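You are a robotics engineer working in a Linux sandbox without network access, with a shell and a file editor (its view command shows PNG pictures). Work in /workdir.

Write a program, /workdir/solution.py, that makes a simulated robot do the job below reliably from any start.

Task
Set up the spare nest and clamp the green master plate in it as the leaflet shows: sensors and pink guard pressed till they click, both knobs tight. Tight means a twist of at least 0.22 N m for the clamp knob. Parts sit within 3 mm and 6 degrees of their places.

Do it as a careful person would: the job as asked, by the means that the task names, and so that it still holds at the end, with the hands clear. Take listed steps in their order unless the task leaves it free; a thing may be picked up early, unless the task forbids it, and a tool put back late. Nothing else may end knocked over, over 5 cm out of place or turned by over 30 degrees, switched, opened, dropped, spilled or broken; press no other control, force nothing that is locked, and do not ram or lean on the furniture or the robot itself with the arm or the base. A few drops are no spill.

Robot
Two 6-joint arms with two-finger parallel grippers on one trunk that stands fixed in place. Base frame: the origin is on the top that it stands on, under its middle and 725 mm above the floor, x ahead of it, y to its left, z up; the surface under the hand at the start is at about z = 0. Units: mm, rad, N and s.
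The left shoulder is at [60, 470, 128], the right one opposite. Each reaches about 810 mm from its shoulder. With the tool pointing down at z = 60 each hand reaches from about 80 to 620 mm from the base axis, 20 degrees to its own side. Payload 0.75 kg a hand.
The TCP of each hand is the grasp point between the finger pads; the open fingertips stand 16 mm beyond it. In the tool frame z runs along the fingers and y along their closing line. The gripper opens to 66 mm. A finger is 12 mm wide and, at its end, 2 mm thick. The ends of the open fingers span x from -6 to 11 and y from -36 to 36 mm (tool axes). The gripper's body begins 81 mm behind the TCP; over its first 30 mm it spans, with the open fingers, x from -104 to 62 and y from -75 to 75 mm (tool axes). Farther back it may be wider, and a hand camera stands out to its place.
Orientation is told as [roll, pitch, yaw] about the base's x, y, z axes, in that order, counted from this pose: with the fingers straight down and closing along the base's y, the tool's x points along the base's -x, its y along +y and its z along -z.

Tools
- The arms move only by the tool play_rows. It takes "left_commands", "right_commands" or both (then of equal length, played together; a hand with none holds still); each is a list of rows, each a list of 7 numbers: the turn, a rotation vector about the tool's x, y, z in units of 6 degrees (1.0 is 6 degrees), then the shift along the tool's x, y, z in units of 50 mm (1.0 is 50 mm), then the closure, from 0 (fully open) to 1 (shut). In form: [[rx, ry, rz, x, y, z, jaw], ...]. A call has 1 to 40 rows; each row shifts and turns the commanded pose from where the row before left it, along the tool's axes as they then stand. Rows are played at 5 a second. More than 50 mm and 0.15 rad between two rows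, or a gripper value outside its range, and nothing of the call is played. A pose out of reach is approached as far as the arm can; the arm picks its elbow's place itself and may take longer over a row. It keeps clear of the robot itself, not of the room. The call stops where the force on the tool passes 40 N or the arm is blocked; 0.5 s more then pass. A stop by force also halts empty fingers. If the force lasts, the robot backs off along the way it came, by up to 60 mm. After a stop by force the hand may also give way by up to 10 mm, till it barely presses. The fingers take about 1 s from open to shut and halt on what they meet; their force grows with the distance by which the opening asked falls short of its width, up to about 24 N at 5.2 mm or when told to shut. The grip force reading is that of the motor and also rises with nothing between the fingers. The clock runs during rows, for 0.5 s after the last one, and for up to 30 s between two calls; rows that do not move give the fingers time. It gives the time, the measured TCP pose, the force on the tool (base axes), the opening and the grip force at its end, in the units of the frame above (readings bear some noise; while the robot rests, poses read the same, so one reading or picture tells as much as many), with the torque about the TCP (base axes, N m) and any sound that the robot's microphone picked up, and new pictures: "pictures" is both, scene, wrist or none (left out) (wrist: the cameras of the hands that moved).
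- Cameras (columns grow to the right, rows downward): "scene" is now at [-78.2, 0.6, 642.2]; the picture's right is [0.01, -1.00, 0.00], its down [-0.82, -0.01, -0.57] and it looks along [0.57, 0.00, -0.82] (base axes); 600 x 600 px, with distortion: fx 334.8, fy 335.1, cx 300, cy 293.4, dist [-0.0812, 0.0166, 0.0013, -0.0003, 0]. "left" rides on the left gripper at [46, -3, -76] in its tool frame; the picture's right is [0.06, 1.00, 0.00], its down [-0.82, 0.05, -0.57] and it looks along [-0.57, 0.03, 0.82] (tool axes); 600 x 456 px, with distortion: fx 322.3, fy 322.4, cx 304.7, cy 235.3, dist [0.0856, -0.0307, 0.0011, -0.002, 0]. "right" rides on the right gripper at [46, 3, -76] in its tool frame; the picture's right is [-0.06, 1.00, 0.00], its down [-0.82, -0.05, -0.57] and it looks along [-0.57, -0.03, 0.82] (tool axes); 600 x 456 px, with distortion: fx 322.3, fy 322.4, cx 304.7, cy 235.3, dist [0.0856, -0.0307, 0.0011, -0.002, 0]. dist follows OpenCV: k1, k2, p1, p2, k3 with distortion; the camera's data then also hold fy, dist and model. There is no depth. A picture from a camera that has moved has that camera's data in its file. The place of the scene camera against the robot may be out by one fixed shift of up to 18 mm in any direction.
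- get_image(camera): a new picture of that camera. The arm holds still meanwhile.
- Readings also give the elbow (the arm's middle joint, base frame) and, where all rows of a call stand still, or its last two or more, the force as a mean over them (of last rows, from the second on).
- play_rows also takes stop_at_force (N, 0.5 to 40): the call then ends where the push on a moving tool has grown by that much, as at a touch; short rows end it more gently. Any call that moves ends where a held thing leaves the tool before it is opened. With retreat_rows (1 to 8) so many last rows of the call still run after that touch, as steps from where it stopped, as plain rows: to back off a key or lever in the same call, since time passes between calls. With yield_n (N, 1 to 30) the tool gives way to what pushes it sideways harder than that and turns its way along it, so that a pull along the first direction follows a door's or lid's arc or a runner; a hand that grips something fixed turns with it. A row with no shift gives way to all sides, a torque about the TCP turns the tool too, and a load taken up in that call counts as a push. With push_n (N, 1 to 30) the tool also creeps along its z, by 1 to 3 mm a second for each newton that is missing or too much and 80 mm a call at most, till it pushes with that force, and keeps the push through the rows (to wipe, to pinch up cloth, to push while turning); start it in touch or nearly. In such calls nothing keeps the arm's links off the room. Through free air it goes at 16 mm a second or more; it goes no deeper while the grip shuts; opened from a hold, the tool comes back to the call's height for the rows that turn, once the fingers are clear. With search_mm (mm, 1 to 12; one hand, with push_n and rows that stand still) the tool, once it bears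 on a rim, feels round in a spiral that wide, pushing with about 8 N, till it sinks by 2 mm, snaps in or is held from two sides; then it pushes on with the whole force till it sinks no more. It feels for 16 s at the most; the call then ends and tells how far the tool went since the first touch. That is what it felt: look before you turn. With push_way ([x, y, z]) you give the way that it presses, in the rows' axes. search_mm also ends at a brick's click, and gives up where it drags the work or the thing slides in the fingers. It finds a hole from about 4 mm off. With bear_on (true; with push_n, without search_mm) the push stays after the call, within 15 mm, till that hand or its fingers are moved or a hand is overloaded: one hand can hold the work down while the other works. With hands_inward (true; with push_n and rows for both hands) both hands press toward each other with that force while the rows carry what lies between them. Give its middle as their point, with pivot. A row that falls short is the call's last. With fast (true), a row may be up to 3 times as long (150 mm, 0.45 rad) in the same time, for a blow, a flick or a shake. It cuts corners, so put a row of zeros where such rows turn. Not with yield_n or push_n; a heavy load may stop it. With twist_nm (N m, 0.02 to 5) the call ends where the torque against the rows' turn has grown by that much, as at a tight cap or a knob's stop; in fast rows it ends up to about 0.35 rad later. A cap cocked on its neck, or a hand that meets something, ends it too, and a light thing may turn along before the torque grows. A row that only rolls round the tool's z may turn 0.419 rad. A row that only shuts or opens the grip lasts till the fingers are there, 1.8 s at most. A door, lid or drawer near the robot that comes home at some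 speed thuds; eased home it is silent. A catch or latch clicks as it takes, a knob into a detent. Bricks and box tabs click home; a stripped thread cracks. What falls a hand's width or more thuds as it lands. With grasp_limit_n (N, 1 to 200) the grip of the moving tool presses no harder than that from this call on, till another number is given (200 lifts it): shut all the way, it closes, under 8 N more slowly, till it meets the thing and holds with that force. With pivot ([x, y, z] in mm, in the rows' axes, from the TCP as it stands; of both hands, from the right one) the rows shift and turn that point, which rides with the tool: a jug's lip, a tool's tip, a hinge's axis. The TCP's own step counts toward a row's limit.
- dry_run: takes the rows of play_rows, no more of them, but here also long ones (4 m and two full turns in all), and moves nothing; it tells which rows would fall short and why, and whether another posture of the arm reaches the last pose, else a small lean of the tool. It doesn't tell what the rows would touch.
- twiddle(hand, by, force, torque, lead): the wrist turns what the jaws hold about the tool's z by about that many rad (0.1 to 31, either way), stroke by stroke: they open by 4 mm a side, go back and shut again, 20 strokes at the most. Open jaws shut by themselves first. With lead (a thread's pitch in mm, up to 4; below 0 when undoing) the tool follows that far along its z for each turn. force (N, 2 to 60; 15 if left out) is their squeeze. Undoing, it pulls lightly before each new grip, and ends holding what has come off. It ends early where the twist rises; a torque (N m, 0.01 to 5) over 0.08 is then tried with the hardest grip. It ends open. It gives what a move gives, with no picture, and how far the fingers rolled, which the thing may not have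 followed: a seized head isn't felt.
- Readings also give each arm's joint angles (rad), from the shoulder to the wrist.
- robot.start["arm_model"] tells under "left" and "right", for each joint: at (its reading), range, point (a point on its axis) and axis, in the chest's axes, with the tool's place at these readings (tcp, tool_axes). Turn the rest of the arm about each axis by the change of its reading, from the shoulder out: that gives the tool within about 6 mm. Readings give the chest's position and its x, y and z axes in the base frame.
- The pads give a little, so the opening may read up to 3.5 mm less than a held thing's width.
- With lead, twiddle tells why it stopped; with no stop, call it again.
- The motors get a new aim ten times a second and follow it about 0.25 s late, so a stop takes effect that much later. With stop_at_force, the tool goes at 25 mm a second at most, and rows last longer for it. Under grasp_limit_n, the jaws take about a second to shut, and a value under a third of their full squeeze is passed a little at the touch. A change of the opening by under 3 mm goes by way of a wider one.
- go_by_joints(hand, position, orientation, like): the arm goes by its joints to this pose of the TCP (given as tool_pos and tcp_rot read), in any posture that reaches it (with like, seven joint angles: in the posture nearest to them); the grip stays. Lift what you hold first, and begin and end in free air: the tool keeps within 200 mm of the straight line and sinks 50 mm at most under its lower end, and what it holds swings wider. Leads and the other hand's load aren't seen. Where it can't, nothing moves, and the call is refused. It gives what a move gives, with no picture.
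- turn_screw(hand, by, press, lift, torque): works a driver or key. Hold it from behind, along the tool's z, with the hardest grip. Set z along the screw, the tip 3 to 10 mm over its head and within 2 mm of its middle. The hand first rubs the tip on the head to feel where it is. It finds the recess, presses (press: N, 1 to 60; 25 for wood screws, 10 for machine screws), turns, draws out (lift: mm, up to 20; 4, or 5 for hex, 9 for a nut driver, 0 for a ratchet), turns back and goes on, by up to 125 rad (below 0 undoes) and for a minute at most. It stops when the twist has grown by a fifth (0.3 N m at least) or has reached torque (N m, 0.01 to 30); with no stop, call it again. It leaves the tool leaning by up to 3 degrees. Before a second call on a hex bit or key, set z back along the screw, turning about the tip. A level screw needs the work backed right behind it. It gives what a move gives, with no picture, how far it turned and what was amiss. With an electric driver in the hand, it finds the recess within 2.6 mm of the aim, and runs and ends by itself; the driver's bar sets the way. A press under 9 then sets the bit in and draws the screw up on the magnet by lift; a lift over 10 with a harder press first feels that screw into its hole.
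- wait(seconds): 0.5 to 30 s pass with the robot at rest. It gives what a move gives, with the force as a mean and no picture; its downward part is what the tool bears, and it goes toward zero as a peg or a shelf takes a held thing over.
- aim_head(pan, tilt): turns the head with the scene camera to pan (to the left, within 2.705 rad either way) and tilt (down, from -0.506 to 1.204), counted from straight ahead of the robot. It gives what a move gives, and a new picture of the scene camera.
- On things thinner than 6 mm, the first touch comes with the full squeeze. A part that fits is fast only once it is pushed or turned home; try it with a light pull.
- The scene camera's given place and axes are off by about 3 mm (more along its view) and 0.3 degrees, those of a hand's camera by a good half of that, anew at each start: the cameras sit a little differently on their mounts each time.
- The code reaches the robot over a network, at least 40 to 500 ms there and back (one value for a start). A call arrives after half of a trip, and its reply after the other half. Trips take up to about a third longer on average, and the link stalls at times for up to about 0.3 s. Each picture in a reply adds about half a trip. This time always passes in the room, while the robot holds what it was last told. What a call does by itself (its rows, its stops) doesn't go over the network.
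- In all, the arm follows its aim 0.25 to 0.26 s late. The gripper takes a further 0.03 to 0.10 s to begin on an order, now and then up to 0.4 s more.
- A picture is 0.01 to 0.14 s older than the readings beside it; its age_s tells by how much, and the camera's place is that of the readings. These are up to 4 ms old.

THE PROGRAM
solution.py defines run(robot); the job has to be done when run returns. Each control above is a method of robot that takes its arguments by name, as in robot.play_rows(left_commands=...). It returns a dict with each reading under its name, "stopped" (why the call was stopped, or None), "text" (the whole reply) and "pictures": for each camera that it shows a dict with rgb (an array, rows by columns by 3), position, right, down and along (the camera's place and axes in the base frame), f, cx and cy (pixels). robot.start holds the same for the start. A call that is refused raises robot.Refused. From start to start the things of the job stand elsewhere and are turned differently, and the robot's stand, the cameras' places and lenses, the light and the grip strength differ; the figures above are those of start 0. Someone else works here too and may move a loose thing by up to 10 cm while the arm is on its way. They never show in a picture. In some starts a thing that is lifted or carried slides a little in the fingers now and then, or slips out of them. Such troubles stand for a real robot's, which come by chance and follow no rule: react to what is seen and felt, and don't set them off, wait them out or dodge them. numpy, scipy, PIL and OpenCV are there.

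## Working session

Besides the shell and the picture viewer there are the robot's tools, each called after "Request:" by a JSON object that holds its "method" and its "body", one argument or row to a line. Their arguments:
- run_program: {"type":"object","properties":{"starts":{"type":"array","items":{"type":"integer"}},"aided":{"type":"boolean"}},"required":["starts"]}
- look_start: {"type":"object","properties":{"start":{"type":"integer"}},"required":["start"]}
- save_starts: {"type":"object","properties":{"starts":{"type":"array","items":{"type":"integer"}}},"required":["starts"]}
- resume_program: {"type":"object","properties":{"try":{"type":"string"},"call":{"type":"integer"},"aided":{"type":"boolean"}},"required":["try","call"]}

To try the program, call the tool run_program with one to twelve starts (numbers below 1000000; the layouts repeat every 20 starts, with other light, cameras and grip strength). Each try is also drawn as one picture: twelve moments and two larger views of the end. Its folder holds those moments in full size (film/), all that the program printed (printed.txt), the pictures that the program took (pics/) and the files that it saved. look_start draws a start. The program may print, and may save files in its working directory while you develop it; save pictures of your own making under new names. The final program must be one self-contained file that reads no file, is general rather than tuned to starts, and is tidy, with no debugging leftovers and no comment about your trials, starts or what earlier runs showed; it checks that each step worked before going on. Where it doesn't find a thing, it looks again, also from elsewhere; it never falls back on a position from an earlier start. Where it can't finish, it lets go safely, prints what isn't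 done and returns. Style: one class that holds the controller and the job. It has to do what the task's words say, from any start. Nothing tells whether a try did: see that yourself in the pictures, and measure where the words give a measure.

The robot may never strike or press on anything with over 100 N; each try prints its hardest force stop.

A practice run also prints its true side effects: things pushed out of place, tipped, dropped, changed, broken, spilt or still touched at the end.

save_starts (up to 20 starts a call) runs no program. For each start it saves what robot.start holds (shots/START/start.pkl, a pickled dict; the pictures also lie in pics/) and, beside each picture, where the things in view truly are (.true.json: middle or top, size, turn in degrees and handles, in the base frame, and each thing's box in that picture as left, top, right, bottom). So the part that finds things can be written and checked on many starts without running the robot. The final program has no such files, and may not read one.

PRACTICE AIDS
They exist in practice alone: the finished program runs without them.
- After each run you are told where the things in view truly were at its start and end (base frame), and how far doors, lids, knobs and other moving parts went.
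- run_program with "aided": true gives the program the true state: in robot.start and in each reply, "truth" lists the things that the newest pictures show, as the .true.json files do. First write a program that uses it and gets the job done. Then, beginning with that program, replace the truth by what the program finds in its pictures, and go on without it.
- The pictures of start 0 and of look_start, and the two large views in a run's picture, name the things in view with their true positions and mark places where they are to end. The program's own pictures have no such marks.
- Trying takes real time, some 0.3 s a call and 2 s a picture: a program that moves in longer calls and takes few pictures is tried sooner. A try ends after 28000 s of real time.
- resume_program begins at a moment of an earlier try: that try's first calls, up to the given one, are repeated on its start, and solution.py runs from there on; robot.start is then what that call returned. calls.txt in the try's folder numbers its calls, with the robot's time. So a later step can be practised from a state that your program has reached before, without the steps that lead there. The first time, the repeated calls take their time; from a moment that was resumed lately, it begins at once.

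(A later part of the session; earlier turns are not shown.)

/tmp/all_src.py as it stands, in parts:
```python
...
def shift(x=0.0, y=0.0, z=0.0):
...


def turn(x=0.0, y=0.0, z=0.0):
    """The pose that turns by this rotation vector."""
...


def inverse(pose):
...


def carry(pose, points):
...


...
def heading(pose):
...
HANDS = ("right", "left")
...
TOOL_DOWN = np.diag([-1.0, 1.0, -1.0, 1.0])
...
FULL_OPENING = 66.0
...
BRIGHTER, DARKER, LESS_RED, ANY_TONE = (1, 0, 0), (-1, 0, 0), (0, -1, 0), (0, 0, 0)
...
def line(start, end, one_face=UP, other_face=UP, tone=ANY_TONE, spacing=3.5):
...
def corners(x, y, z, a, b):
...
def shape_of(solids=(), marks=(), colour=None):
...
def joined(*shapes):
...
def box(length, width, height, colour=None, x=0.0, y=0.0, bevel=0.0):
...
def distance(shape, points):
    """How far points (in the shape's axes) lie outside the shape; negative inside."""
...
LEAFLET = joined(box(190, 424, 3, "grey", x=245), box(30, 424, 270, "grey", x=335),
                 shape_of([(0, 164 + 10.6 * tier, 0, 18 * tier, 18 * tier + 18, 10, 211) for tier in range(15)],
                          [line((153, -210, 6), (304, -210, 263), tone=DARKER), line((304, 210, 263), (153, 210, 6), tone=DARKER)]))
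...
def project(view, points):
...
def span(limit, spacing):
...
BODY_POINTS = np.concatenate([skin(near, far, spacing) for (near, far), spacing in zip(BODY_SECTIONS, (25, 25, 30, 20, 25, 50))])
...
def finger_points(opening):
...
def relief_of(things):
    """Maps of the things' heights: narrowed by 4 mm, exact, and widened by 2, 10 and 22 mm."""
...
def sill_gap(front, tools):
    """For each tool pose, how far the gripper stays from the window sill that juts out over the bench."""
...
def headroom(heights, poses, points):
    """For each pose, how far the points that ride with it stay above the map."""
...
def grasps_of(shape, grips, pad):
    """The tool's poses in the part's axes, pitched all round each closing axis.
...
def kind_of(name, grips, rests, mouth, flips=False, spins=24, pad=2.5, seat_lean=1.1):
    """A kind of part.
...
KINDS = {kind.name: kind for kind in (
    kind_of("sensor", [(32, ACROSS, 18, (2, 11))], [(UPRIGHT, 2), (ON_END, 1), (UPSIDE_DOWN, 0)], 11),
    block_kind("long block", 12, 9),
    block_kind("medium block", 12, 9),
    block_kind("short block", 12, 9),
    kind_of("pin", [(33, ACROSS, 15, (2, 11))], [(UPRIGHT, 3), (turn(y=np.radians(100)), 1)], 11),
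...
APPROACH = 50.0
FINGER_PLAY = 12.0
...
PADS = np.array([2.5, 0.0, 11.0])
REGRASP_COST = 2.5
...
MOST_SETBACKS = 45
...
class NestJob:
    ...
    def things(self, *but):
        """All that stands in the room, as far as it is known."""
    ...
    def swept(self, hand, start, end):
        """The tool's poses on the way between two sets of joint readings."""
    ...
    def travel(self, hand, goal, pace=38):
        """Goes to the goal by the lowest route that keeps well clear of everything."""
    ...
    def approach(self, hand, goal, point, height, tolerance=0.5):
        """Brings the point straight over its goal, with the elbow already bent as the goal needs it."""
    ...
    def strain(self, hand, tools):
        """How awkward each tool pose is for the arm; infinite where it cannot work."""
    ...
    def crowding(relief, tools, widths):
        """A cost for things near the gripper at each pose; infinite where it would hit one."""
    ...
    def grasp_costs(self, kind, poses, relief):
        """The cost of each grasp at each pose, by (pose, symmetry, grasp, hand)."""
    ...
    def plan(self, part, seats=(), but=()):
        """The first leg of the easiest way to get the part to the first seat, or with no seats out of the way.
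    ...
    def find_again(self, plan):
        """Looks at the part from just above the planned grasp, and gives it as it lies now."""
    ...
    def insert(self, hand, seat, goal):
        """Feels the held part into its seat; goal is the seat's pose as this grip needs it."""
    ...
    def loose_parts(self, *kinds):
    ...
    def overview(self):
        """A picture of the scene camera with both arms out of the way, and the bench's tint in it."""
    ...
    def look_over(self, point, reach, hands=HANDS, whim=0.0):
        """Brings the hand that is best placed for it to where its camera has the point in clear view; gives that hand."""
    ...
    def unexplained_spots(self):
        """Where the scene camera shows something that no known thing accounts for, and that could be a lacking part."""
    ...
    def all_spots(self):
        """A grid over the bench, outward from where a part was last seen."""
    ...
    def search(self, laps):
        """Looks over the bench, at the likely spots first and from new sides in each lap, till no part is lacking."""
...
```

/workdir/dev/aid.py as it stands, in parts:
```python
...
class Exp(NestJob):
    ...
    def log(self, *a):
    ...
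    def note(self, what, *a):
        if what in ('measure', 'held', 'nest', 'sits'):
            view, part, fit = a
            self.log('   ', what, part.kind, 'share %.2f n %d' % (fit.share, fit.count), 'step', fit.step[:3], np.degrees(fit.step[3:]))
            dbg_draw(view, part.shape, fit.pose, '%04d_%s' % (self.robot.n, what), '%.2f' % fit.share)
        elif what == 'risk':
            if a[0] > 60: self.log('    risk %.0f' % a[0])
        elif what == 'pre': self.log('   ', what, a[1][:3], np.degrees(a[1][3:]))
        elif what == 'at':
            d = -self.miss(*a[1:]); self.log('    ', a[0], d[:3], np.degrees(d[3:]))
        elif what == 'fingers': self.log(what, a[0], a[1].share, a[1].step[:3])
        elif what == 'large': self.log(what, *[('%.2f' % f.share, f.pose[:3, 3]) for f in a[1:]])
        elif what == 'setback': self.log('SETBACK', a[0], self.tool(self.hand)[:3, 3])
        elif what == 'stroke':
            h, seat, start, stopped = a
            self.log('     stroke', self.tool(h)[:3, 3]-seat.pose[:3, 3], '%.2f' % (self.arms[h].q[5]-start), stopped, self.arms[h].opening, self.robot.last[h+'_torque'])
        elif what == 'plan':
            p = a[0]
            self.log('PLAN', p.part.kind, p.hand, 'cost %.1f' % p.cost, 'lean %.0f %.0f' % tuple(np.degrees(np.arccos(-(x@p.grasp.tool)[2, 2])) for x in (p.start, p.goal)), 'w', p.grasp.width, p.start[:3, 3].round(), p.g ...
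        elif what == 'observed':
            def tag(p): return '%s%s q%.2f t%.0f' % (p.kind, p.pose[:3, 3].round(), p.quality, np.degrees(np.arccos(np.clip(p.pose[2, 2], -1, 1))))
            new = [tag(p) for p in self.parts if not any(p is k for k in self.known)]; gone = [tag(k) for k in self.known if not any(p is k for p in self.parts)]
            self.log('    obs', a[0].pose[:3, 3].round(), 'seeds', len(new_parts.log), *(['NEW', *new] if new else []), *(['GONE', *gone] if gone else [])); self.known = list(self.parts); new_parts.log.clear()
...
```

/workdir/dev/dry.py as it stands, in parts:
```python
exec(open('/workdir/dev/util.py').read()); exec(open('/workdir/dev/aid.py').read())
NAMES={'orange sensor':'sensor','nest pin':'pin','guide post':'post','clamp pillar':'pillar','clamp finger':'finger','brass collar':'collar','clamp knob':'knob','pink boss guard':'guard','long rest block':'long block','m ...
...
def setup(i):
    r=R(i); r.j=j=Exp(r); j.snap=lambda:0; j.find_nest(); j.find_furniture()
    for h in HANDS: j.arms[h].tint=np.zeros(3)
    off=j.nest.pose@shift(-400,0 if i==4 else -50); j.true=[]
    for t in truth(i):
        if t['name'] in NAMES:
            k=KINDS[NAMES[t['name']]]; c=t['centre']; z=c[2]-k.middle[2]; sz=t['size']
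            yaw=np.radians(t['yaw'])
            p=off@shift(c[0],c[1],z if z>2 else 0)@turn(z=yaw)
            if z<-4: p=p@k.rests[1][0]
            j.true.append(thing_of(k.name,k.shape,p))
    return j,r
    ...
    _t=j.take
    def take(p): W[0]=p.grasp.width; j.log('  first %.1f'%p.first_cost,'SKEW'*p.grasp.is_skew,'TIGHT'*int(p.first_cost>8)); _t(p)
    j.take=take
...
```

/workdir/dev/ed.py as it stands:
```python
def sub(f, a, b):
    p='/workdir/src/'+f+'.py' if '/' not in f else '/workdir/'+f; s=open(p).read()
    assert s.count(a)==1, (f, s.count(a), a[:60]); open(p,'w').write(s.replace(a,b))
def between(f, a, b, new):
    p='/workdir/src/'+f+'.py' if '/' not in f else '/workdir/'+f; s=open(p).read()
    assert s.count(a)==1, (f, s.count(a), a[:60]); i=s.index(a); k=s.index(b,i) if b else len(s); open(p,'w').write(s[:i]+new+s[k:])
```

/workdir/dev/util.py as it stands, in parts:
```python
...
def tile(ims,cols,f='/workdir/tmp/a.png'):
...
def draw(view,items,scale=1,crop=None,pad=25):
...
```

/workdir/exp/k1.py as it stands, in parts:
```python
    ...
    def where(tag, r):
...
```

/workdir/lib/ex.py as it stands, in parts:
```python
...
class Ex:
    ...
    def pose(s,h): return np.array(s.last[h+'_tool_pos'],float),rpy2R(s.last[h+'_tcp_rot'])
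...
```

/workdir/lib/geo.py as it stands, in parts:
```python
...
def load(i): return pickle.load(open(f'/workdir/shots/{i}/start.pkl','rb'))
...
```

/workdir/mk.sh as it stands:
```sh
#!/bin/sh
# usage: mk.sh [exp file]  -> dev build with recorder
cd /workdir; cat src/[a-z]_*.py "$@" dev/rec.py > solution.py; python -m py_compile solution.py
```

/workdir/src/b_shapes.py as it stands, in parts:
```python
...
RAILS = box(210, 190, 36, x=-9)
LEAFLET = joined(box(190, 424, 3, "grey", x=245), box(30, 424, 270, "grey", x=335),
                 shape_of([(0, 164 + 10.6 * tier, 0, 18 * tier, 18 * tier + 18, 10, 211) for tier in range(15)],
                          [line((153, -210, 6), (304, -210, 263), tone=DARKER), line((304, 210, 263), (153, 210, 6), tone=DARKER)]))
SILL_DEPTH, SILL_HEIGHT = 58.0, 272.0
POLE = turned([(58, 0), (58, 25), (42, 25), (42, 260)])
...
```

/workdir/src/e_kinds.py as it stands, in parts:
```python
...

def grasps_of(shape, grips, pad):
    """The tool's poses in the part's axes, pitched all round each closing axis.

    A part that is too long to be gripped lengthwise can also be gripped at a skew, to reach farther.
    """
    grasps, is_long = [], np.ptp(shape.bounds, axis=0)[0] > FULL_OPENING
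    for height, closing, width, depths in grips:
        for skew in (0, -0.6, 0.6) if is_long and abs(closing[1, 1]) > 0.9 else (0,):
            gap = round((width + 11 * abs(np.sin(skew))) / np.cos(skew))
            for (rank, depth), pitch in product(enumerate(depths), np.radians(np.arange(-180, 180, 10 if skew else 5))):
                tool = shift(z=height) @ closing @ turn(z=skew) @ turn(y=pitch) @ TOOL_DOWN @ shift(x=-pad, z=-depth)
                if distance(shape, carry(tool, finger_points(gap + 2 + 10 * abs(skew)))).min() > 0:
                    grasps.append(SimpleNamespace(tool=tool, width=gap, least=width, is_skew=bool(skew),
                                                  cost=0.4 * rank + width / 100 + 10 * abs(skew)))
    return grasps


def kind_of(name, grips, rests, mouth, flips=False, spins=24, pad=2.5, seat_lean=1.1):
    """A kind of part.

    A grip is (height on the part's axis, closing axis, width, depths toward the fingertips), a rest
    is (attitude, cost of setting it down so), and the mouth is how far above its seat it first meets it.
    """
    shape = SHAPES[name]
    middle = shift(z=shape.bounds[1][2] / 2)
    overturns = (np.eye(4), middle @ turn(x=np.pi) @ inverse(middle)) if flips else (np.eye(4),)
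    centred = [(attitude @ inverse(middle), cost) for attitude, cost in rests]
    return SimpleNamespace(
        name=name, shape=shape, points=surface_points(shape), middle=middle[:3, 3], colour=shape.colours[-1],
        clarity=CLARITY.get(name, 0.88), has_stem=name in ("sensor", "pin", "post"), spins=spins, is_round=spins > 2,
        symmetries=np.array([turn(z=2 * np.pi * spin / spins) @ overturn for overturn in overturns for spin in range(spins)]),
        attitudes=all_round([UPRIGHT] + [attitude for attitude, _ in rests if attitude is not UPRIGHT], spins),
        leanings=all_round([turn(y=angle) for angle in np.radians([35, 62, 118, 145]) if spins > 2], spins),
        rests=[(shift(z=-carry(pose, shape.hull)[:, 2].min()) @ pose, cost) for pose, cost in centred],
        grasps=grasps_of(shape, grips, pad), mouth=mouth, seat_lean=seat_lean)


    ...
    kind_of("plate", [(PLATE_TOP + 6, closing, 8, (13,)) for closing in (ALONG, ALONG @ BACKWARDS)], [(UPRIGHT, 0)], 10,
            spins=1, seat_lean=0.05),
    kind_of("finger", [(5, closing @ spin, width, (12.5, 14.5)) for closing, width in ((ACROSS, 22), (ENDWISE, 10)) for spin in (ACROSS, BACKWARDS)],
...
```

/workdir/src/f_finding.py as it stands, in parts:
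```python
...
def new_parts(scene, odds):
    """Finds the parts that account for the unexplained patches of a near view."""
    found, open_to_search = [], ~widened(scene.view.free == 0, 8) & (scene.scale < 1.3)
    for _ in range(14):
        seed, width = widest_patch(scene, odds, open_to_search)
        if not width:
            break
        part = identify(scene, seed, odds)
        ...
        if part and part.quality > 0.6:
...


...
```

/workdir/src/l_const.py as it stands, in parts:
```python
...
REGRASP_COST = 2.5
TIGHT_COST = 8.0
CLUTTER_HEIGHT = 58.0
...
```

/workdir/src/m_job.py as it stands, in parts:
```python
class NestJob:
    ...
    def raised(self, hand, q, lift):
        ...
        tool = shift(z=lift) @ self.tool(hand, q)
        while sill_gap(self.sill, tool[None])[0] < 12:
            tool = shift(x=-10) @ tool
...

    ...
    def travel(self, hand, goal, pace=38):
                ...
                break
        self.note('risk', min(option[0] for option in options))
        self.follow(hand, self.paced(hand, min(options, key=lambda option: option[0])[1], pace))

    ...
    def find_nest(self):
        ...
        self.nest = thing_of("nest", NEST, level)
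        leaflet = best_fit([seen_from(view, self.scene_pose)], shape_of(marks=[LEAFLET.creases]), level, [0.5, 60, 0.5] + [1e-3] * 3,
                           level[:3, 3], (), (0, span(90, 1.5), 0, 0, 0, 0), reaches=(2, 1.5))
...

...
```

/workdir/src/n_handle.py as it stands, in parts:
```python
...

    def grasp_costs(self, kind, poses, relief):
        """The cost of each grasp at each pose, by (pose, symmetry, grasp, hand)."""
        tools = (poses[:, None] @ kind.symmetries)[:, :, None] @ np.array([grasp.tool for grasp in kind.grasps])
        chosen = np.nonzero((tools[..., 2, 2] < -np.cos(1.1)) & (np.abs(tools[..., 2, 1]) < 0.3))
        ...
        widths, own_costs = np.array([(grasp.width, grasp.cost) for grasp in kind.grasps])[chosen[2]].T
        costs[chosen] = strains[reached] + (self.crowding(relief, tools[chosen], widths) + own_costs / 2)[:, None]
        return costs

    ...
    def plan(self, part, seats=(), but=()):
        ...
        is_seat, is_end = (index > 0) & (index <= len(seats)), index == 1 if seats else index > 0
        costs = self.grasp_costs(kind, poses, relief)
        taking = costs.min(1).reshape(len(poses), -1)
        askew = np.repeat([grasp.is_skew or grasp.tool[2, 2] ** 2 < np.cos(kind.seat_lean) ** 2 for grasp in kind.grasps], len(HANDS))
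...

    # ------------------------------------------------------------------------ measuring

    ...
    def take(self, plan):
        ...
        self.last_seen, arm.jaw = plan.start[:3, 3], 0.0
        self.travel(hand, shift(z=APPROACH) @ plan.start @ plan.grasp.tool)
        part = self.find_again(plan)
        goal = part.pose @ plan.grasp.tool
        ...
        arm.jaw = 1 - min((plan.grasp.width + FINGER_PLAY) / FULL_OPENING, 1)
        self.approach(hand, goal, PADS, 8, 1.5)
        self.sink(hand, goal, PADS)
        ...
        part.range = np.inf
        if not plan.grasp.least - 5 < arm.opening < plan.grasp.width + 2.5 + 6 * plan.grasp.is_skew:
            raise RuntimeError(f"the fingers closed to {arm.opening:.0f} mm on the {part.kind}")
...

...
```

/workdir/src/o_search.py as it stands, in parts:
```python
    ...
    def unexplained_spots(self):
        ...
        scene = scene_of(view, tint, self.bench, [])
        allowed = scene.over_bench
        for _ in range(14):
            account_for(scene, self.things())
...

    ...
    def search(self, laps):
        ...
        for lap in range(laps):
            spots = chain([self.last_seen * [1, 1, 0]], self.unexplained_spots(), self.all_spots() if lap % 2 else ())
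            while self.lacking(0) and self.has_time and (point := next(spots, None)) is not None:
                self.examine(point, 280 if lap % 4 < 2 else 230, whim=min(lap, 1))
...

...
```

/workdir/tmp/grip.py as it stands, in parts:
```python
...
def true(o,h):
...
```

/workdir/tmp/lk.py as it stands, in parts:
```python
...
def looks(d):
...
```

```bash
cd /workdir; cat > /tmp/e2.py <<'E'
import sys; sys.path.insert(0,'/workdir/dev')
from ed import *
between('b_shapes','LEAFLET = joined(','SILL_DEPTH','''LEAFLET = joined(box(190, 424, 3, "grey", x=245), box(30, 424, 270, "grey", x=335),
                 shape_of([(0, 164 + 10.6 * tier, 0, 18 * tier, 18 * tier + 18, 10, 211) for tier in range(15)]))
LEAFLET_SIDES = shape_of(marks=[line((153, -210, 6), (304, -210, 263), tone=DARKER), line((304, 210, 263), (153, 210, 6), tone=DARKER)])
''')
sub('m_job','shape_of(marks=[LEAFLET.creases])','LEAFLET_SIDES')
sub('e_kinds','spins=1, seat_lean=0.05','spins=1, seat_lean=0.27')
sub('dev/dry.py','''            if z<-4: p=p@k.rests[1][0]
''','''            if t['tilt']>3:
                p=off@shift(*c)@turn(z=yaw)@turn(y=np.radians(t['tilt']))@shift(*-k.middle)
                f=open(f'/workdir/runs/018_start{i}/looks.pkl','rb'); best=None
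                try:
                    while 1:
                        r_=pickle.load(f)
                        for kk,pp in r_[6]:
                            pp=j.nest.pose@inverse(r_[5])@pp
                            if kk==k.name and np.linalg.norm(carry(pp,k.middle)-carry(p,k.middle))<12: best=pp
                except EOFError: pass
                print('tilted',k.name,p[:3,2],best is not None and best[:3,2])
                if best is not None: p=best
''')
E
python /tmp/e2.py; (python dev/dry.py 1 4 7 15 17 12 > /tmp/d1.txt 2>&1 &  python dev/dry.py 9 13 11 19 10 16 > /tmp/d2.txt 2>&1; wait); cat /tmp/d1.txt /tmp/d2.txt | uniq -c | cut -c1-130;  grep -h "PLAN plate" /tmp/dry{4,9}/notes.txt;  grep -B1 "SKEW\|TIGHT" /tmp/dry*/notes.txt | cut -c1-150; grep risk /tmp/dry*/notes.txt | awk '$NF>100' | head -20
```

```text
      1 tilted sensor [-0.86  0.04  0.5 ] False
     45 Setback: there is no way to move the long block
      1 Not done: long block, pin, pin, pin, post, post, pillar, pillar, plate, finger, finger, collar, collar, knob, knob, guard
      1 1 calls 176 rows 1637 cpu 98 moves 6
      1 The nest is set up and the plate is clamped.
      1 4 calls 342 rows 3053 cpu 17 moves 24
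      1 tilted pin [-0.12  0.98 -0.17] False
      1 The nest is set up and the plate is clamped.
      1 7 calls 362 rows 3259 cpu 17 moves 25
      1 tilted pin [-0.67 -0.72 -0.17] False
      1 The nest is set up and the plate is clamped.
      1 15 calls 384 rows 3569 cpu 20 moves 27
      1 tilted pin [-0.64  0.75 -0.17] False
      1 The nest is set up and the plate is clamped.
      1 17 calls 381 rows 3402 cpu 20 moves 27
      1 The nest is set up and the plate is clamped.
      1 12 calls 375 rows 3355 cpu 21 moves 26
      1 The nest is set up and the plate is clamped.
      1 9 calls 373 rows 3388 cpu 18 moves 26
      1 tilted pin [0.85 0.09 0.52] False
      1 The nest is set up and the plate is clamped.
      1 13 calls 400 rows 3653 cpu 19 moves 28
      1 The nest is set up and the plate is clamped.
      1 11 calls 412 rows 3717 cpu 22 moves 29
      1 The nest is set up and the plate is clamped.
      1 19 calls 383 rows 3456 cpu 20 moves 27
     45 Setback: there is no way to move the long block
      1 Not done: long block, pin, pin, pin, post, post, pillar, pillar, plate, finger, finger, collar, collar, knob, knob, guard
      1 10 calls 162 rows 1479 cpu 99 moves 5
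      1 The nest is set up and the plate is clamped.
      1 16 calls 363 rows 3318 cpu 20 moves 25
206 PLAN plate left cost 0.9 lean 15 15 w 8 [413. 315.  41.] [405. -14.  54.] seat True t 500 cpu 111
201 PLAN plate left cost 0.3 lean 5 5 w 8 [423. 377.  42.] [417.  50.  54.] seat True t 506 cpu 12
/tmp/dry11/notes.txt-280 PLAN finger right cost 11.1 lean 30 30 w 34 [ 675. -313.   10.] [ 260. -270.   10.] rest False t 680 cpu 58
/tmp/dry11/notes.txt:280   first 4.2 SKEW 
--
/tmp/dry17/notes.txt-206 PLAN pillar right cost 15.1 lean 45 45 w 24 [ 650. -230.    0.] [419. -90.  16.] seat True t 496 cpu 172
/tmp/dry17/notes.txt:206   first 10.5  TIGHT
/tmp/dry1/notes.txt:102     risk 361
/tmp/dry1/notes.txt:106     risk 598
/tmp/dry1/notes.txt:108     risk 606
/tmp/dry1/notes.txt:110     risk 499
/tmp/dry1/notes.txt:134     risk 151
/tmp/dry1/notes.txt:157     risk 559
/tmp/dry1/notes.txt:161     risk 560
/tmp/dry1/notes.txt:171     risk 463
/tmp/dry10/notes.txt:71     risk 460
/tmp/dry10/notes.txt:77     risk 672
/tmp/dry10/notes.txt:83     risk 241
/tmp/dry10/notes.txt:85     risk 673
/tmp/dry10/notes.txt:87     risk 1265
/tmp/dry10/notes.txt:89     risk 934
/tmp/dry10/notes.txt:91     risk 627
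/tmp/dry10/notes.txt:93     risk 632
/tmp/dry10/notes.txt:97     risk 261
/tmp/dry10/notes.txt:109     risk 351
/tmp/dry10/notes.txt:111     risk 421
/tmp/dry10/notes.txt:113     risk 1763
```

```bash
cd /workdir; cat > tmp/why.py <<'E'
__name__='x'; exec(open('/workdir/dev/dry.py').read()); os.chdir('/tmp')
for i,name in ((1,'long block'),(10,'long block'),(17,'pillar')):
    j,r=setup(i); j.parts+=j.true; part=max(j.loose_parts(name),key=lambda p:p.pose[0,3]); k=KINDS[name]
    print(i,part.pose[:3,3],'yaw',np.degrees(heading(part.pose)),'sill',j.sill,'n',len(k.grasps),sum(g.is_skew for g in k.grasps),[(p.kind,p.pose[:2,3].round()) for p in j.parts if np.linalg.norm(p.pose[:3,3]-part.pose[:3,3])<150])
    rel=relief_of(j.things(part))
    G=[(s,g) for s in k.symmetries for g in k.grasps]; T=np.array([part.pose@s@g.tool for s,g in G])
    ok=(T[:,2,2]<-np.cos(1.1))&(np.abs(T[:,2,1])<.3); st=j.strain('right',T)
    for n in np.flatnonzero(ok&np.isfinite(st))[:14]:
        g=G[n][1]; print('  lean %.0f'%np.degrees(np.arccos(-T[n,2,2])),g.width,g.is_skew,'strain %.1f'%st[n],'body',headroom(rel.near,T[n:n+1],BODY_POINTS),headroom(rel.close,T[n:n+1],BODY_POINTS),'fing',headroom(rel.close,T[n:n+1],finger_points(min(g.width+12,66))))
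E
python tmp/why.py
```

```text
tilted sensor [-0.86  0.04  0.5 ] False
1 [ 655.41 -211.34    0.  ] yaw -178.90499935957365 sill 673.2451451721861 n 296 8 [('post', array([ 538., -298.])), ('long block', array([ 655., -211.])), ('pillar', array([ 637., -269.]))]
  lean 20 14 False strain 1.0 body [-117.08] [-58.87] fing [15.77]
  lean 25 14 False strain 0.8 body [-98.89] [-59.56] fing [3.42]
  lean 30 14 False strain 0.9 body [-99.13] [-42.84] fing [1.36]
  lean 35 14 False strain 1.2 body [-81.79] [-44.7] fing [-0.84]
  lean 40 14 False strain 1.5 body [-82.87] [-29.13] fing [-3.18]
  lean 45 14 False strain 1.9 body [-66.36] [-14.1] fing [-5.63]
  lean 50 14 False strain 2.3 body [-68.26] [-17.6] fing [-8.17]
  lean 55 14 False strain 2.9 body [-70.54] [-22.58] fing [-10.79]
  lean 60 14 False strain 3.6 body [-55.19] [-34.71] fing [-13.46]
  lean 20 14 False strain 0.9 body [-112.39] [-54.17] fing [10.02]
  lean 25 14 False strain 0.8 body [-94.36] [-55.03] fing [7.95]
  lean 30 14 False strain 0.9 body [-76.8] [-38.51] fing [5.69]
  lean 35 14 False strain 1.2 body [-77.69] [-22.61] fing [3.26]
  lean 40 14 False strain 1.5 body [-61.04] [-25.3] fing [0.65]
10 [ 662.75 -360.4     0.  ] yaw -92.85193927477754 sill 667.645588381177 n 296 8 [('pin', array([ 575., -253.])), ('post', array([ 529., -318.])), ('post', array([ 529., -376.])), ('long block', array([ 663., -360.])), ('collar', array([ 610., -451.]))]
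tilted pin [-0.64  0.75 -0.17] False
17 [ 649.69 -230.39    0.  ] yaw 0.25298132422558345 sill 682.1239593228152 n 432 0 [('pin', array([ 631., -349.])), ('post', array([ 543., -306.])), ('pillar', array([ 650., -230.]))]
  lean 60 24 False strain 3.8 body [-23.99] [-23.99] fing [11.24]
  lean 55 24 False strain 3.0 body [-22.7] [-4.7] fing [10.69]
  lean 50 24 False strain 2.3 body [-20.33] [-2.33] fing [10.22]
  lean 45 24 False strain 1.8 body [-34.17] [-16.17] fing [9.83]
  lean 40 24 False strain 1.3 body [-31.69] [-13.69] fing [9.54]
  lean 35 24 False strain 1.0 body [-47.77] [-21.14] fing [9.33]
  lean 30 24 False strain 0.7 body [-64.42] [-22.92] fing [9.22]
  lean 25 24 False strain 0.5 body [-63.65] [-20.22] fing [9.21]
  lean 20 24 False strain 0.5 body [-81.46] [-20.98] fing [9.28]
  lean 60 24 False strain 3.8 body [-19.99] [-19.99] fing [15.24]
  lean 55 24 False strain 3.0 body [-10.91] [-10.91] fing [15.27]
  lean 50 24 False strain 2.3 body [-14.04] [-2.17] fing [15.36]
  lean 45 24 False strain 1.8 body [-10.51] [7.49] fing [15.49]
  lean 40 24 False strain 1.3 body [-25.57] [-7.57] fing [15.67]
```

```bash
cd /workdir; cat > /tmp/e3.py <<'E'
import sys; sys.path.insert(0,'/workdir/dev')
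from ed import *
between('e_kinds','def grasps_of(','def kind_of(','''def grasps_of(shape, grips, pad):
    """The tool's poses in the part's axes, pitched all round each closing axis."""
    grasps = []
    for height, closing, width, depths in grips:
        for (rank, depth), pitch in product(enumerate(depths), np.radians(np.arange(-180, 180, 5))):
            tool = shift(z=height) @ closing @ turn(y=pitch) @ TOOL_DOWN @ shift(x=-pad, z=-depth)
            if distance(shape, carry(tool, finger_points(width + 2))).min() > 0:
                grasps.append(SimpleNamespace(tool=tool, width=width, cost=0.4 * rank + width / 100))
    return grasps


def swivelled(kind, pose, angle):
    """The pose turned about the upright through the part's middle."""
    middle = shift(*carry(pose, kind.middle))
    return middle @ turn(z=angle) @ inverse(middle) @ pose


''')
sub('n_handle','''    def grasp_costs(self, kind, poses, relief):
        """The cost of each grasp at each pose, by (pose, symmetry, grasp, hand)."""
''','''    def grasp_costs(self, kind, poses, skews, relief):
        """The cost of each grasp at each pose, by (pose, symmetry, grasp, hand).

        At a skew, the wide open fingers swivel a narrow part into line as they shut.
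        """
        poses = np.array([swivelled(kind, pose, skew) for pose, skew in zip(poses, skews)])
''')
sub('n_handle','''        costs[chosen] = strains[reached] + (self.crowding(relief, tools[chosen], widths) + own_costs / 2)[:, None]
''','''        skews = np.abs(skews)[chosen[0]]
        own_costs = own_costs / 2 + np.where(skews > 0, np.where(widths < 25, REGRASP_COST + 2 * skews, np.inf), 0)
        widths[skews > 0] = FULL_OPENING - FINGER_PLAY
        costs[chosen] = strains[reached] + (self.crowding(relief, tools[chosen], widths) + own_costs)[:, None]
''')
between('n_handle','''        costs = self.grasp_costs(kind, poses, relief)
''','''    # ------------------------------------------------------------------------ measuring''','''        skews = span(0.6 * (not kind.is_round and part.kind != "plate"), 0.3)
        costs = self.grasp_costs(kind, poses, np.zeros(len(poses)), relief)
        firsts = self.grasp_costs(kind, [part.pose] * len(skews), skews, relief)
        taking = np.r_[[firsts.min((0, 1))], costs[1:].min(1)].reshape(len(poses), -1)
        leaning = np.repeat([grasp.tool[2, 2] ** 2 < np.cos(kind.seat_lean) ** 2 for grasp in kind.grasps], len(HANDS))
        setting = np.where(is_seat[:, None], np.where(leaning, np.inf, 2 * taking), taking)
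        to_go = np.where(is_end, 0.0, np.inf)
        for _ in range(4):
            onward = setting + (fees + to_go)[:, None]
            to_go = np.where(is_end, 0.0, (taking + onward.min(0)).min(1))
        choice = np.argmin(taking[0] + onward.min(0))
        place, (grasp, hand) = np.argmin(onward[:, choice]), divmod(choice, len(HANDS))
        skew, symmetry = divmod(np.argmin(firsts[:, :, grasp, hand]), len(kind.symmetries))
        return SimpleNamespace(cost=to_go[0], first_cost=taking[0, choice] if np.isfinite(to_go[0]) else np.inf,
                               part=part, hand=HANDS[hand], grasp=kind.grasps[grasp], skew=skews[skew],
                               start=part.pose @ kind.symmetries[symmetry],
                               goal=poses[place] @ kind.symmetries[np.argmin(costs[place, :, grasp, hand])],
                               seats=seats, seat=seats[place - 1] if is_seat[place] else None, is_last=is_end[place])

''')
between('n_handle','''        self.travel(hand, shift(z=APPROACH) @ plan.start @ plan.grasp.tool)
''','''        self.approach(hand, goal, PADS, 8, 1.5)''','''        kind, opening = KINDS[plan.part.kind], FULL_OPENING if plan.skew else min(plan.grasp.width + FINGER_PLAY, FULL_OPENING)
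        self.travel(hand, shift(z=APPROACH) @ swivelled(kind, plan.start, plan.skew) @ plan.grasp.tool)
        part = self.find_again(plan)
        goal = swivelled(kind, part.pose, plan.skew) @ plan.grasp.tool
        if headroom(relief_of(self.things(part)).core, goal[None], finger_points(opening))[0] < -3:
            raise RuntimeError(f"something is in the way of the {part.kind}")
        arm.jaw = 1 - opening / FULL_OPENING
''')
sub('n_handle','''if not plan.grasp.least - 5 < arm.opening < plan.grasp.width + 2.5 + 6 * plan.grasp.is_skew:''','''if not -5 < arm.opening - plan.grasp.width < 2.5 + 25 * abs(plan.skew):''')
sub('dev/dry.py',"'SKEW'*p.grasp.is_skew","'SKEW %.1f'%p.skew*bool(p.skew)")
sub('dev/dry.py',"    j,r=setup(i); j.parts+=j.true\n","    j,r=setup(i); j.parts+=j.true; MOST_SETBACKS=4\n")
sub('dev/aid.py',"'cost %.1f' % p.cost,","'cost %.1f' % p.cost+' SKEW %.1f' % p.skew*bool(p.skew)+' TIGHT'*bool(p.first_cost > 8),")
E
python /tmp/e3.py; rm -rf /tmp/dry*; (python dev/dry.py 1 17 7 14 18 > /tmp/d1.txt 2>&1 &  python dev/dry.py 10 11 5 19 > /tmp/d2.txt 2>&1; wait); cat /tmp/d1.txt /tmp/d2.txt | uniq -c | cut -c1-130;  grep  "PLAN.*\(SKEW\|TIGHT\)" /tmp/dry*/notes.txt | cut -c1-150; grep risk /tmp/dry*/notes.txt | awk '$NF>100' | head -20
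```

```text
      1 tilted sensor [-0.86  0.04  0.5 ] False
      1 The nest is set up and the plate is clamped.
      1 1 calls 393 rows 3533 cpu 24 moves 28
      1 tilted pin [-0.64  0.75 -0.17] False
      1 The nest is set up and the plate is clamped.
      1 17 calls 381 rows 3402 cpu 19 moves 27
      1 tilted pin [-0.12  0.98 -0.17] False
      1 The nest is set up and the plate is clamped.
      1 7 calls 362 rows 3259 cpu 18 moves 25
      1 The nest is set up and the plate is clamped.
      1 14 calls 358 rows 3205 cpu 19 moves 25
      1 The nest is set up and the plate is clamped.
      1 18 calls 364 rows 3353 cpu 17 moves 25
      1 The nest is set up and the plate is clamped.
      1 10 calls 371 rows 3407 cpu 22 moves 26
      1 The nest is set up and the plate is clamped.
      1 11 calls 412 rows 3718 cpu 22 moves 29
      1 The nest is set up and the plate is clamped.
      1 5 calls 348 rows 3167 cpu 17 moves 24
      1 The nest is set up and the plate is clamped.
      1 19 calls 383 rows 3456 cpu 21 moves 27
/tmp/dry1/notes.txt:43 PLAN long block right cost 8.9 SKEW 0.6 lean 30 30 w 14.0 [ 655. -211.    0.] [120. -90.   0.] rest False t 93 cpu 5
/tmp/dry10/notes.txt:30 PLAN long block right cost 8.6 SKEW -0.6 lean 30 30 w 14.0 [ 663. -360.    0.] [140.  10.   0.] rest False t 75 cpu 4
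/tmp/dry11/notes.txt:280 PLAN finger right cost 8.4 SKEW -0.6 lean 25 25 w 22 [ 675. -313.   10.] [ 320. -260.   10.] rest False t 680 cpu 42
/tmp/dry17/notes.txt:206 PLAN pillar right cost 6.2 SKEW 0.6 lean 20 20 w 24.0 [ 650. -230.    0.] [419. -90.  16.] seat True t 496 cpu 39
/tmp/dry18/notes.txt:45 PLAN long block left cost 7.5 SKEW 0.6 lean 25 25 w 14.0 [ 189. -187.    0.] [481.  98.   4.] seat True t 95 cpu 89
/tmp/dry5/notes.txt:32 PLAN medium block right cost 9.2 SKEW 0.6 lean 35 35 w 18.0 [ 644. -211.   50.] [415. 107.  54.] seat True t 73 cpu 51
/tmp/dry1/notes.txt:43     risk 120
/tmp/dry1/notes.txt:49     risk 173
/tmp/dry10/notes.txt:30     risk 108
/tmp/dry10/notes.txt:36     risk 192
/tmp/dry5/notes.txt:38     risk 288
/tmp/dry7/notes.txt:42     risk 194
```

```bash
cd /workdir; cat > /tmp/e4.py <<'E'
import sys; sys.path.insert(0,'/workdir/dev')
from ed import *
sub('n_handle','REGRASP_COST + 2 * skews','SKEW_COST + 2 * skews')
sub('l_const','TIGHT_COST','SKEW_COST = 4.0\nTIGHT_COST')
sub('m_job',"self.note('risk', min(option[0] for option in options))","self.note('risk', hand, min(options, key=lambda option: option[0]), relief, points)")
sub('dev/aid.py',"            if a[0] > 60: self.log('    risk %.0f' % a[0])","""            if a[1][0] > 60:
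                T = np.concatenate([self.swept(a[0], *leg) for leg in zip(a[1][1], a[1][1][1:])])
                g = [headroom(m, T, a[3]).min() for m in (a[2].near, a[2].exact)]+[sill_gap(self.sill, T).min()]
                if g[1] < 5 or g[2] < 5: self.log('    risk %.0f near %.0f exact %.0f sill %.0f' % (a[1][0], *g), T[0, :3, 3].round(), T[-1, :3, 3].round())""")
E
python /tmp/e4.py; cat > tmp/lo.py <<'E'
__name__='x'; exec(open('/workdir/dev/dry.py').read()); os.makedirs('/tmp/lo',exist_ok=True); os.chdir('/tmp/lo'); os.system('rm -f *')
j,r=setup(10); j.parts+=j.true
for p in list(j.all_spots())+list(j.all_spots())+[np.array([663.,-360,20])]*8+[np.array([660.,-200,20])]*8:
    h=j.look_over(p,200 if p[2] else 280,whim=1.)
    if not h: print('no look',p)
os.system('grep risk notes.txt')
E
python tmp/lo.py; python dev/dry.py 1 5 7 >/dev/null;  grep risk /tmp/dry{1,5,7}/notes.txt
```

```text
66     risk 68 near 65 exact 102 sill 4 [ 310. -470.  318.] [ 632. -398.  125.]
73     risk 1901 near 68 exact 68 sill -8 [ 632. -401.  125.] [ 635. -331.  129.]
74     risk 836 near 66 exact 66 sill -2 [ 633. -332.  123.] [ 640. -248.  124.]
/tmp/dry1/notes.txt:43     risk 120 near 10 exact 21 sill 4 [345.  27.  75.] [ 654. -213.   84.]
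/tmp/dry1/notes.txt:49     risk 173 near 7 exact 45 sill 4 [ 653. -213.   84.] [119. -92.  79.]
/tmp/dry7/notes.txt:42     risk 194 near 25 exact 36 sill 4 [ 688. -344.   88.] [422. 106.  90.]
```

```bash
cd /workdir; python - <<'E'
import sys; sys.path.insert(0,'/workdir/dev')
from ed import *
sub('m_job','tool[None])[0] < 12:','tool[None])[0] < lift / 2:')
E
python tmp/lo.py; cat > tmp/us.py <<'E'
__name__='x'; exec(open('/workdir/dev/dry.py').read()); os.makedirs('/tmp/lo',exist_ok=True); os.chdir('/tmp/lo'); os.system('rm -f *')
ims=[]
for i in map(int,sys.argv[1:]):
    j,r=setup(i); v,_=j.overview(); im=draw(v,[],1); t=time.time()
    for n,p in enumerate(j.unexplained_spots()):
        u=project(v,p+[0,0,15]); cv2.circle(im,tuple(u.astype(int)),9,(0,255,0)); cv2.putText(im,str(n),tuple(u.astype(int)+8),0,.4,(0,255,255))
        j.parts+=[q for q in j.true if np.linalg.norm(q.pose[:3,3]-p)<110 and not any(q is k for k in j.parts)]
    print(i,n+1,'not visited',[(q.kind,q.pose[:2,3].round()) for q in j.true if not any(q is k for k in j.parts)],'%.1f'%(time.time()-t))
    ims.append(im[140:500])
tile(ims,3)
E
python tmp/us.py 0 2 3 5 9 12 | grep -v tilted
```

```text
0 14 not visited [('pin', array([ 248., -108.])), ('post', array([ 546., -316.])), ('post', array([ 546., -374.]))] 0.4
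2 11 not visited [] 0.4
3 11 not visited [] 0.4
5 13 not visited [] 0.4
9 13 not visited [] 0.4
12 12 not visited [] 0.4
```

View /workdir/tmp/a.png

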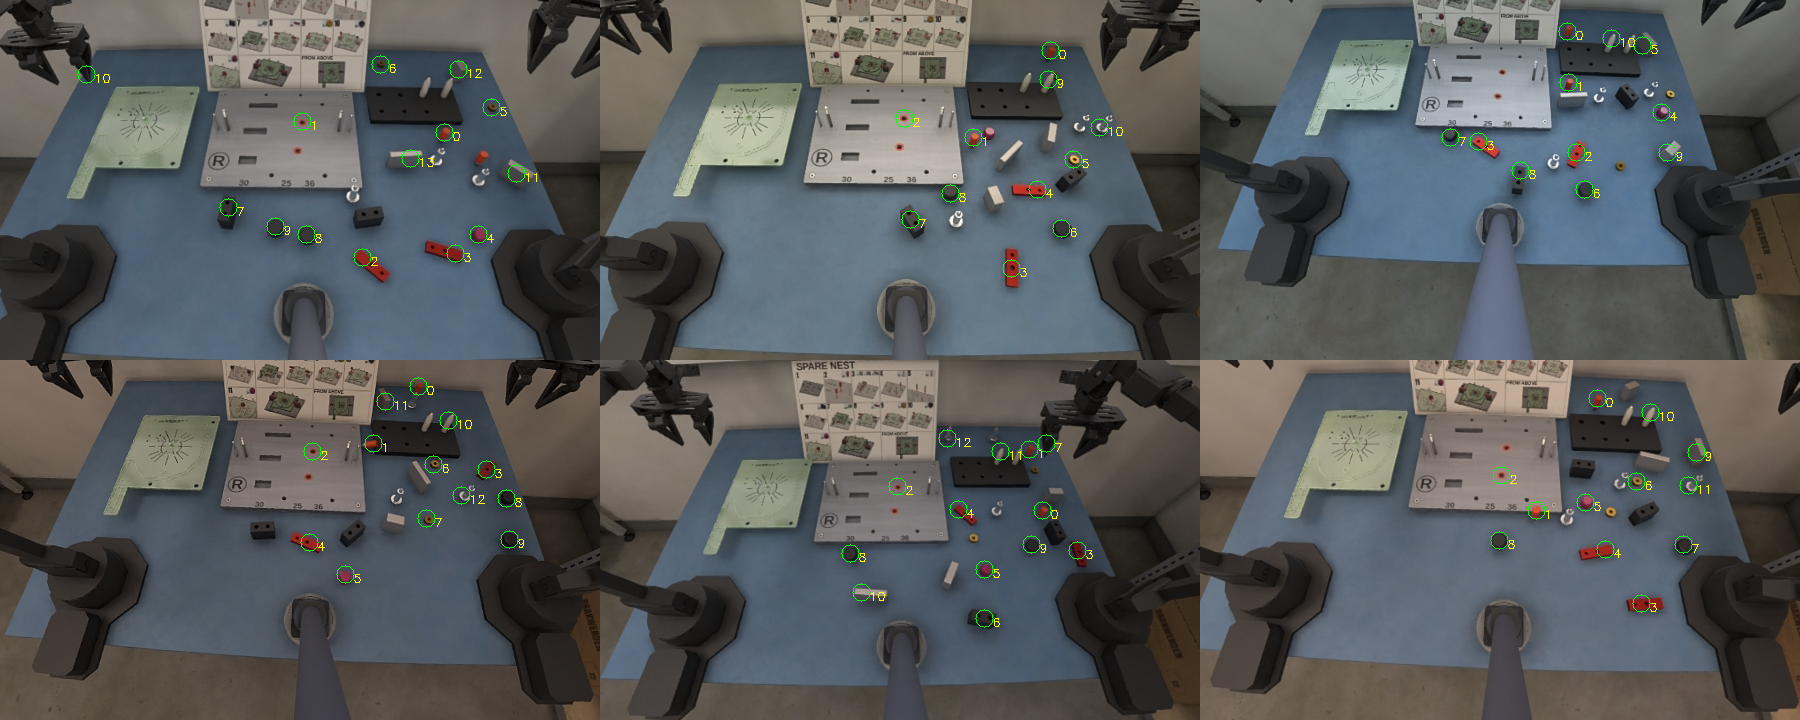

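```bash
cd /workdir; python - <<'E'
import sys; sys.path.insert(0,'/workdir/dev')
from ed import *
sub('o_search','''        allowed = scene.over_bench
        for _ in range(14):''','''        allowed = scene.over_bench
        for _ in range(20):''')
sub('o_search','''            spots = chain([self.last_seen * [1, 1, 0]], self.unexplained_spots(), self.all_spots() if lap % 2 else ())
''','''            spots = chain([self.last_seen * [1, 1, 0]], self.unexplained_spots(), carry(self.nest.pose, corners(0, 0, 0, 60, 80)),
                          self.all_spots() if lap % 2 else ())
''')
E
./mk.sh dev/aid.py; /usr/bin/time -v python tmp/us.py 0 2>&1 | grep -i "maximum res\|visited"; df -h /workdir /tmp | cat
```

```text
Filesystem      Size  Used Avail Use% Mounted on
/dev/vda        252G  2.0G   80G   3% /
/dev/vda        252G  2.0G   80G   3% /
```

```bash
cd /workdir; echo 'import resource; print(resource.getrusage(0).ru_maxrss/1e3,"MB")' >> tmp/us.py; python tmp/us.py 0; cat > tmp/ob.py <<'E'
__name__='x'; exec(open('/workdir/dev/dry.py').read()); os.makedirs('/tmp/lo',exist_ok=True); os.chdir('/tmp/lo'); os.system('rm -f *')
j,r=setup(0); j.parts+=j.true[:14]; j.true[0].quality=.7
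_o=j.observe; N=[0]
def ob(*a,**k):
    N[0]+=1
    if N[0]<4: _o(*a,**k)
j.observe=ob; j.search(2); print(N); os.system('tail -5 notes.txt')
E
python tmp/ob.py
```

```text
0 16 not visited [] 0.5
190.58 MB
1 large ('1.00', array([413.55,  45.34,   0.02]))
4 large ('0.69', array([ 517.66, -285.07,    1.02])) ('0.90', array([425.85, 372.6 ,  42.22]))
6     obs [ 294. -335.  257.] seeds 9 NEW plate[426. 373.  42.] q1.00 t0 pin[ 289. -393.    0.] q0.70 t0 pin[ 248. -108.    0.] q1.00 t0 post[ 546. -374.    6.] q1.00 t0 medium block[ 298. -478.    0.] q1.00 t0 short block[ 631. -435.    0.] q1.00 t0 pillar[ 196. -133.    0.] q1.00 t0 finger[ 105. -133.    0.] q1.00 t0 pillar[205. 150.   0.] q1.00 t0 finger[ 132. -279.    0.] q1.00 t0 collar[ 680. -227.    0.] q1.00 t0
10     obs [ 311. -380.  261.] seeds 7 GONE post[ 546. -374.    6.] q1.00 t0
12     obs [ 240. -435.  261.] seeds 3 GONE pin[ 289. -393.    0.] q0.70 t0 medium block[ 298. -478.    0.] q1.00 t0
[79]
```

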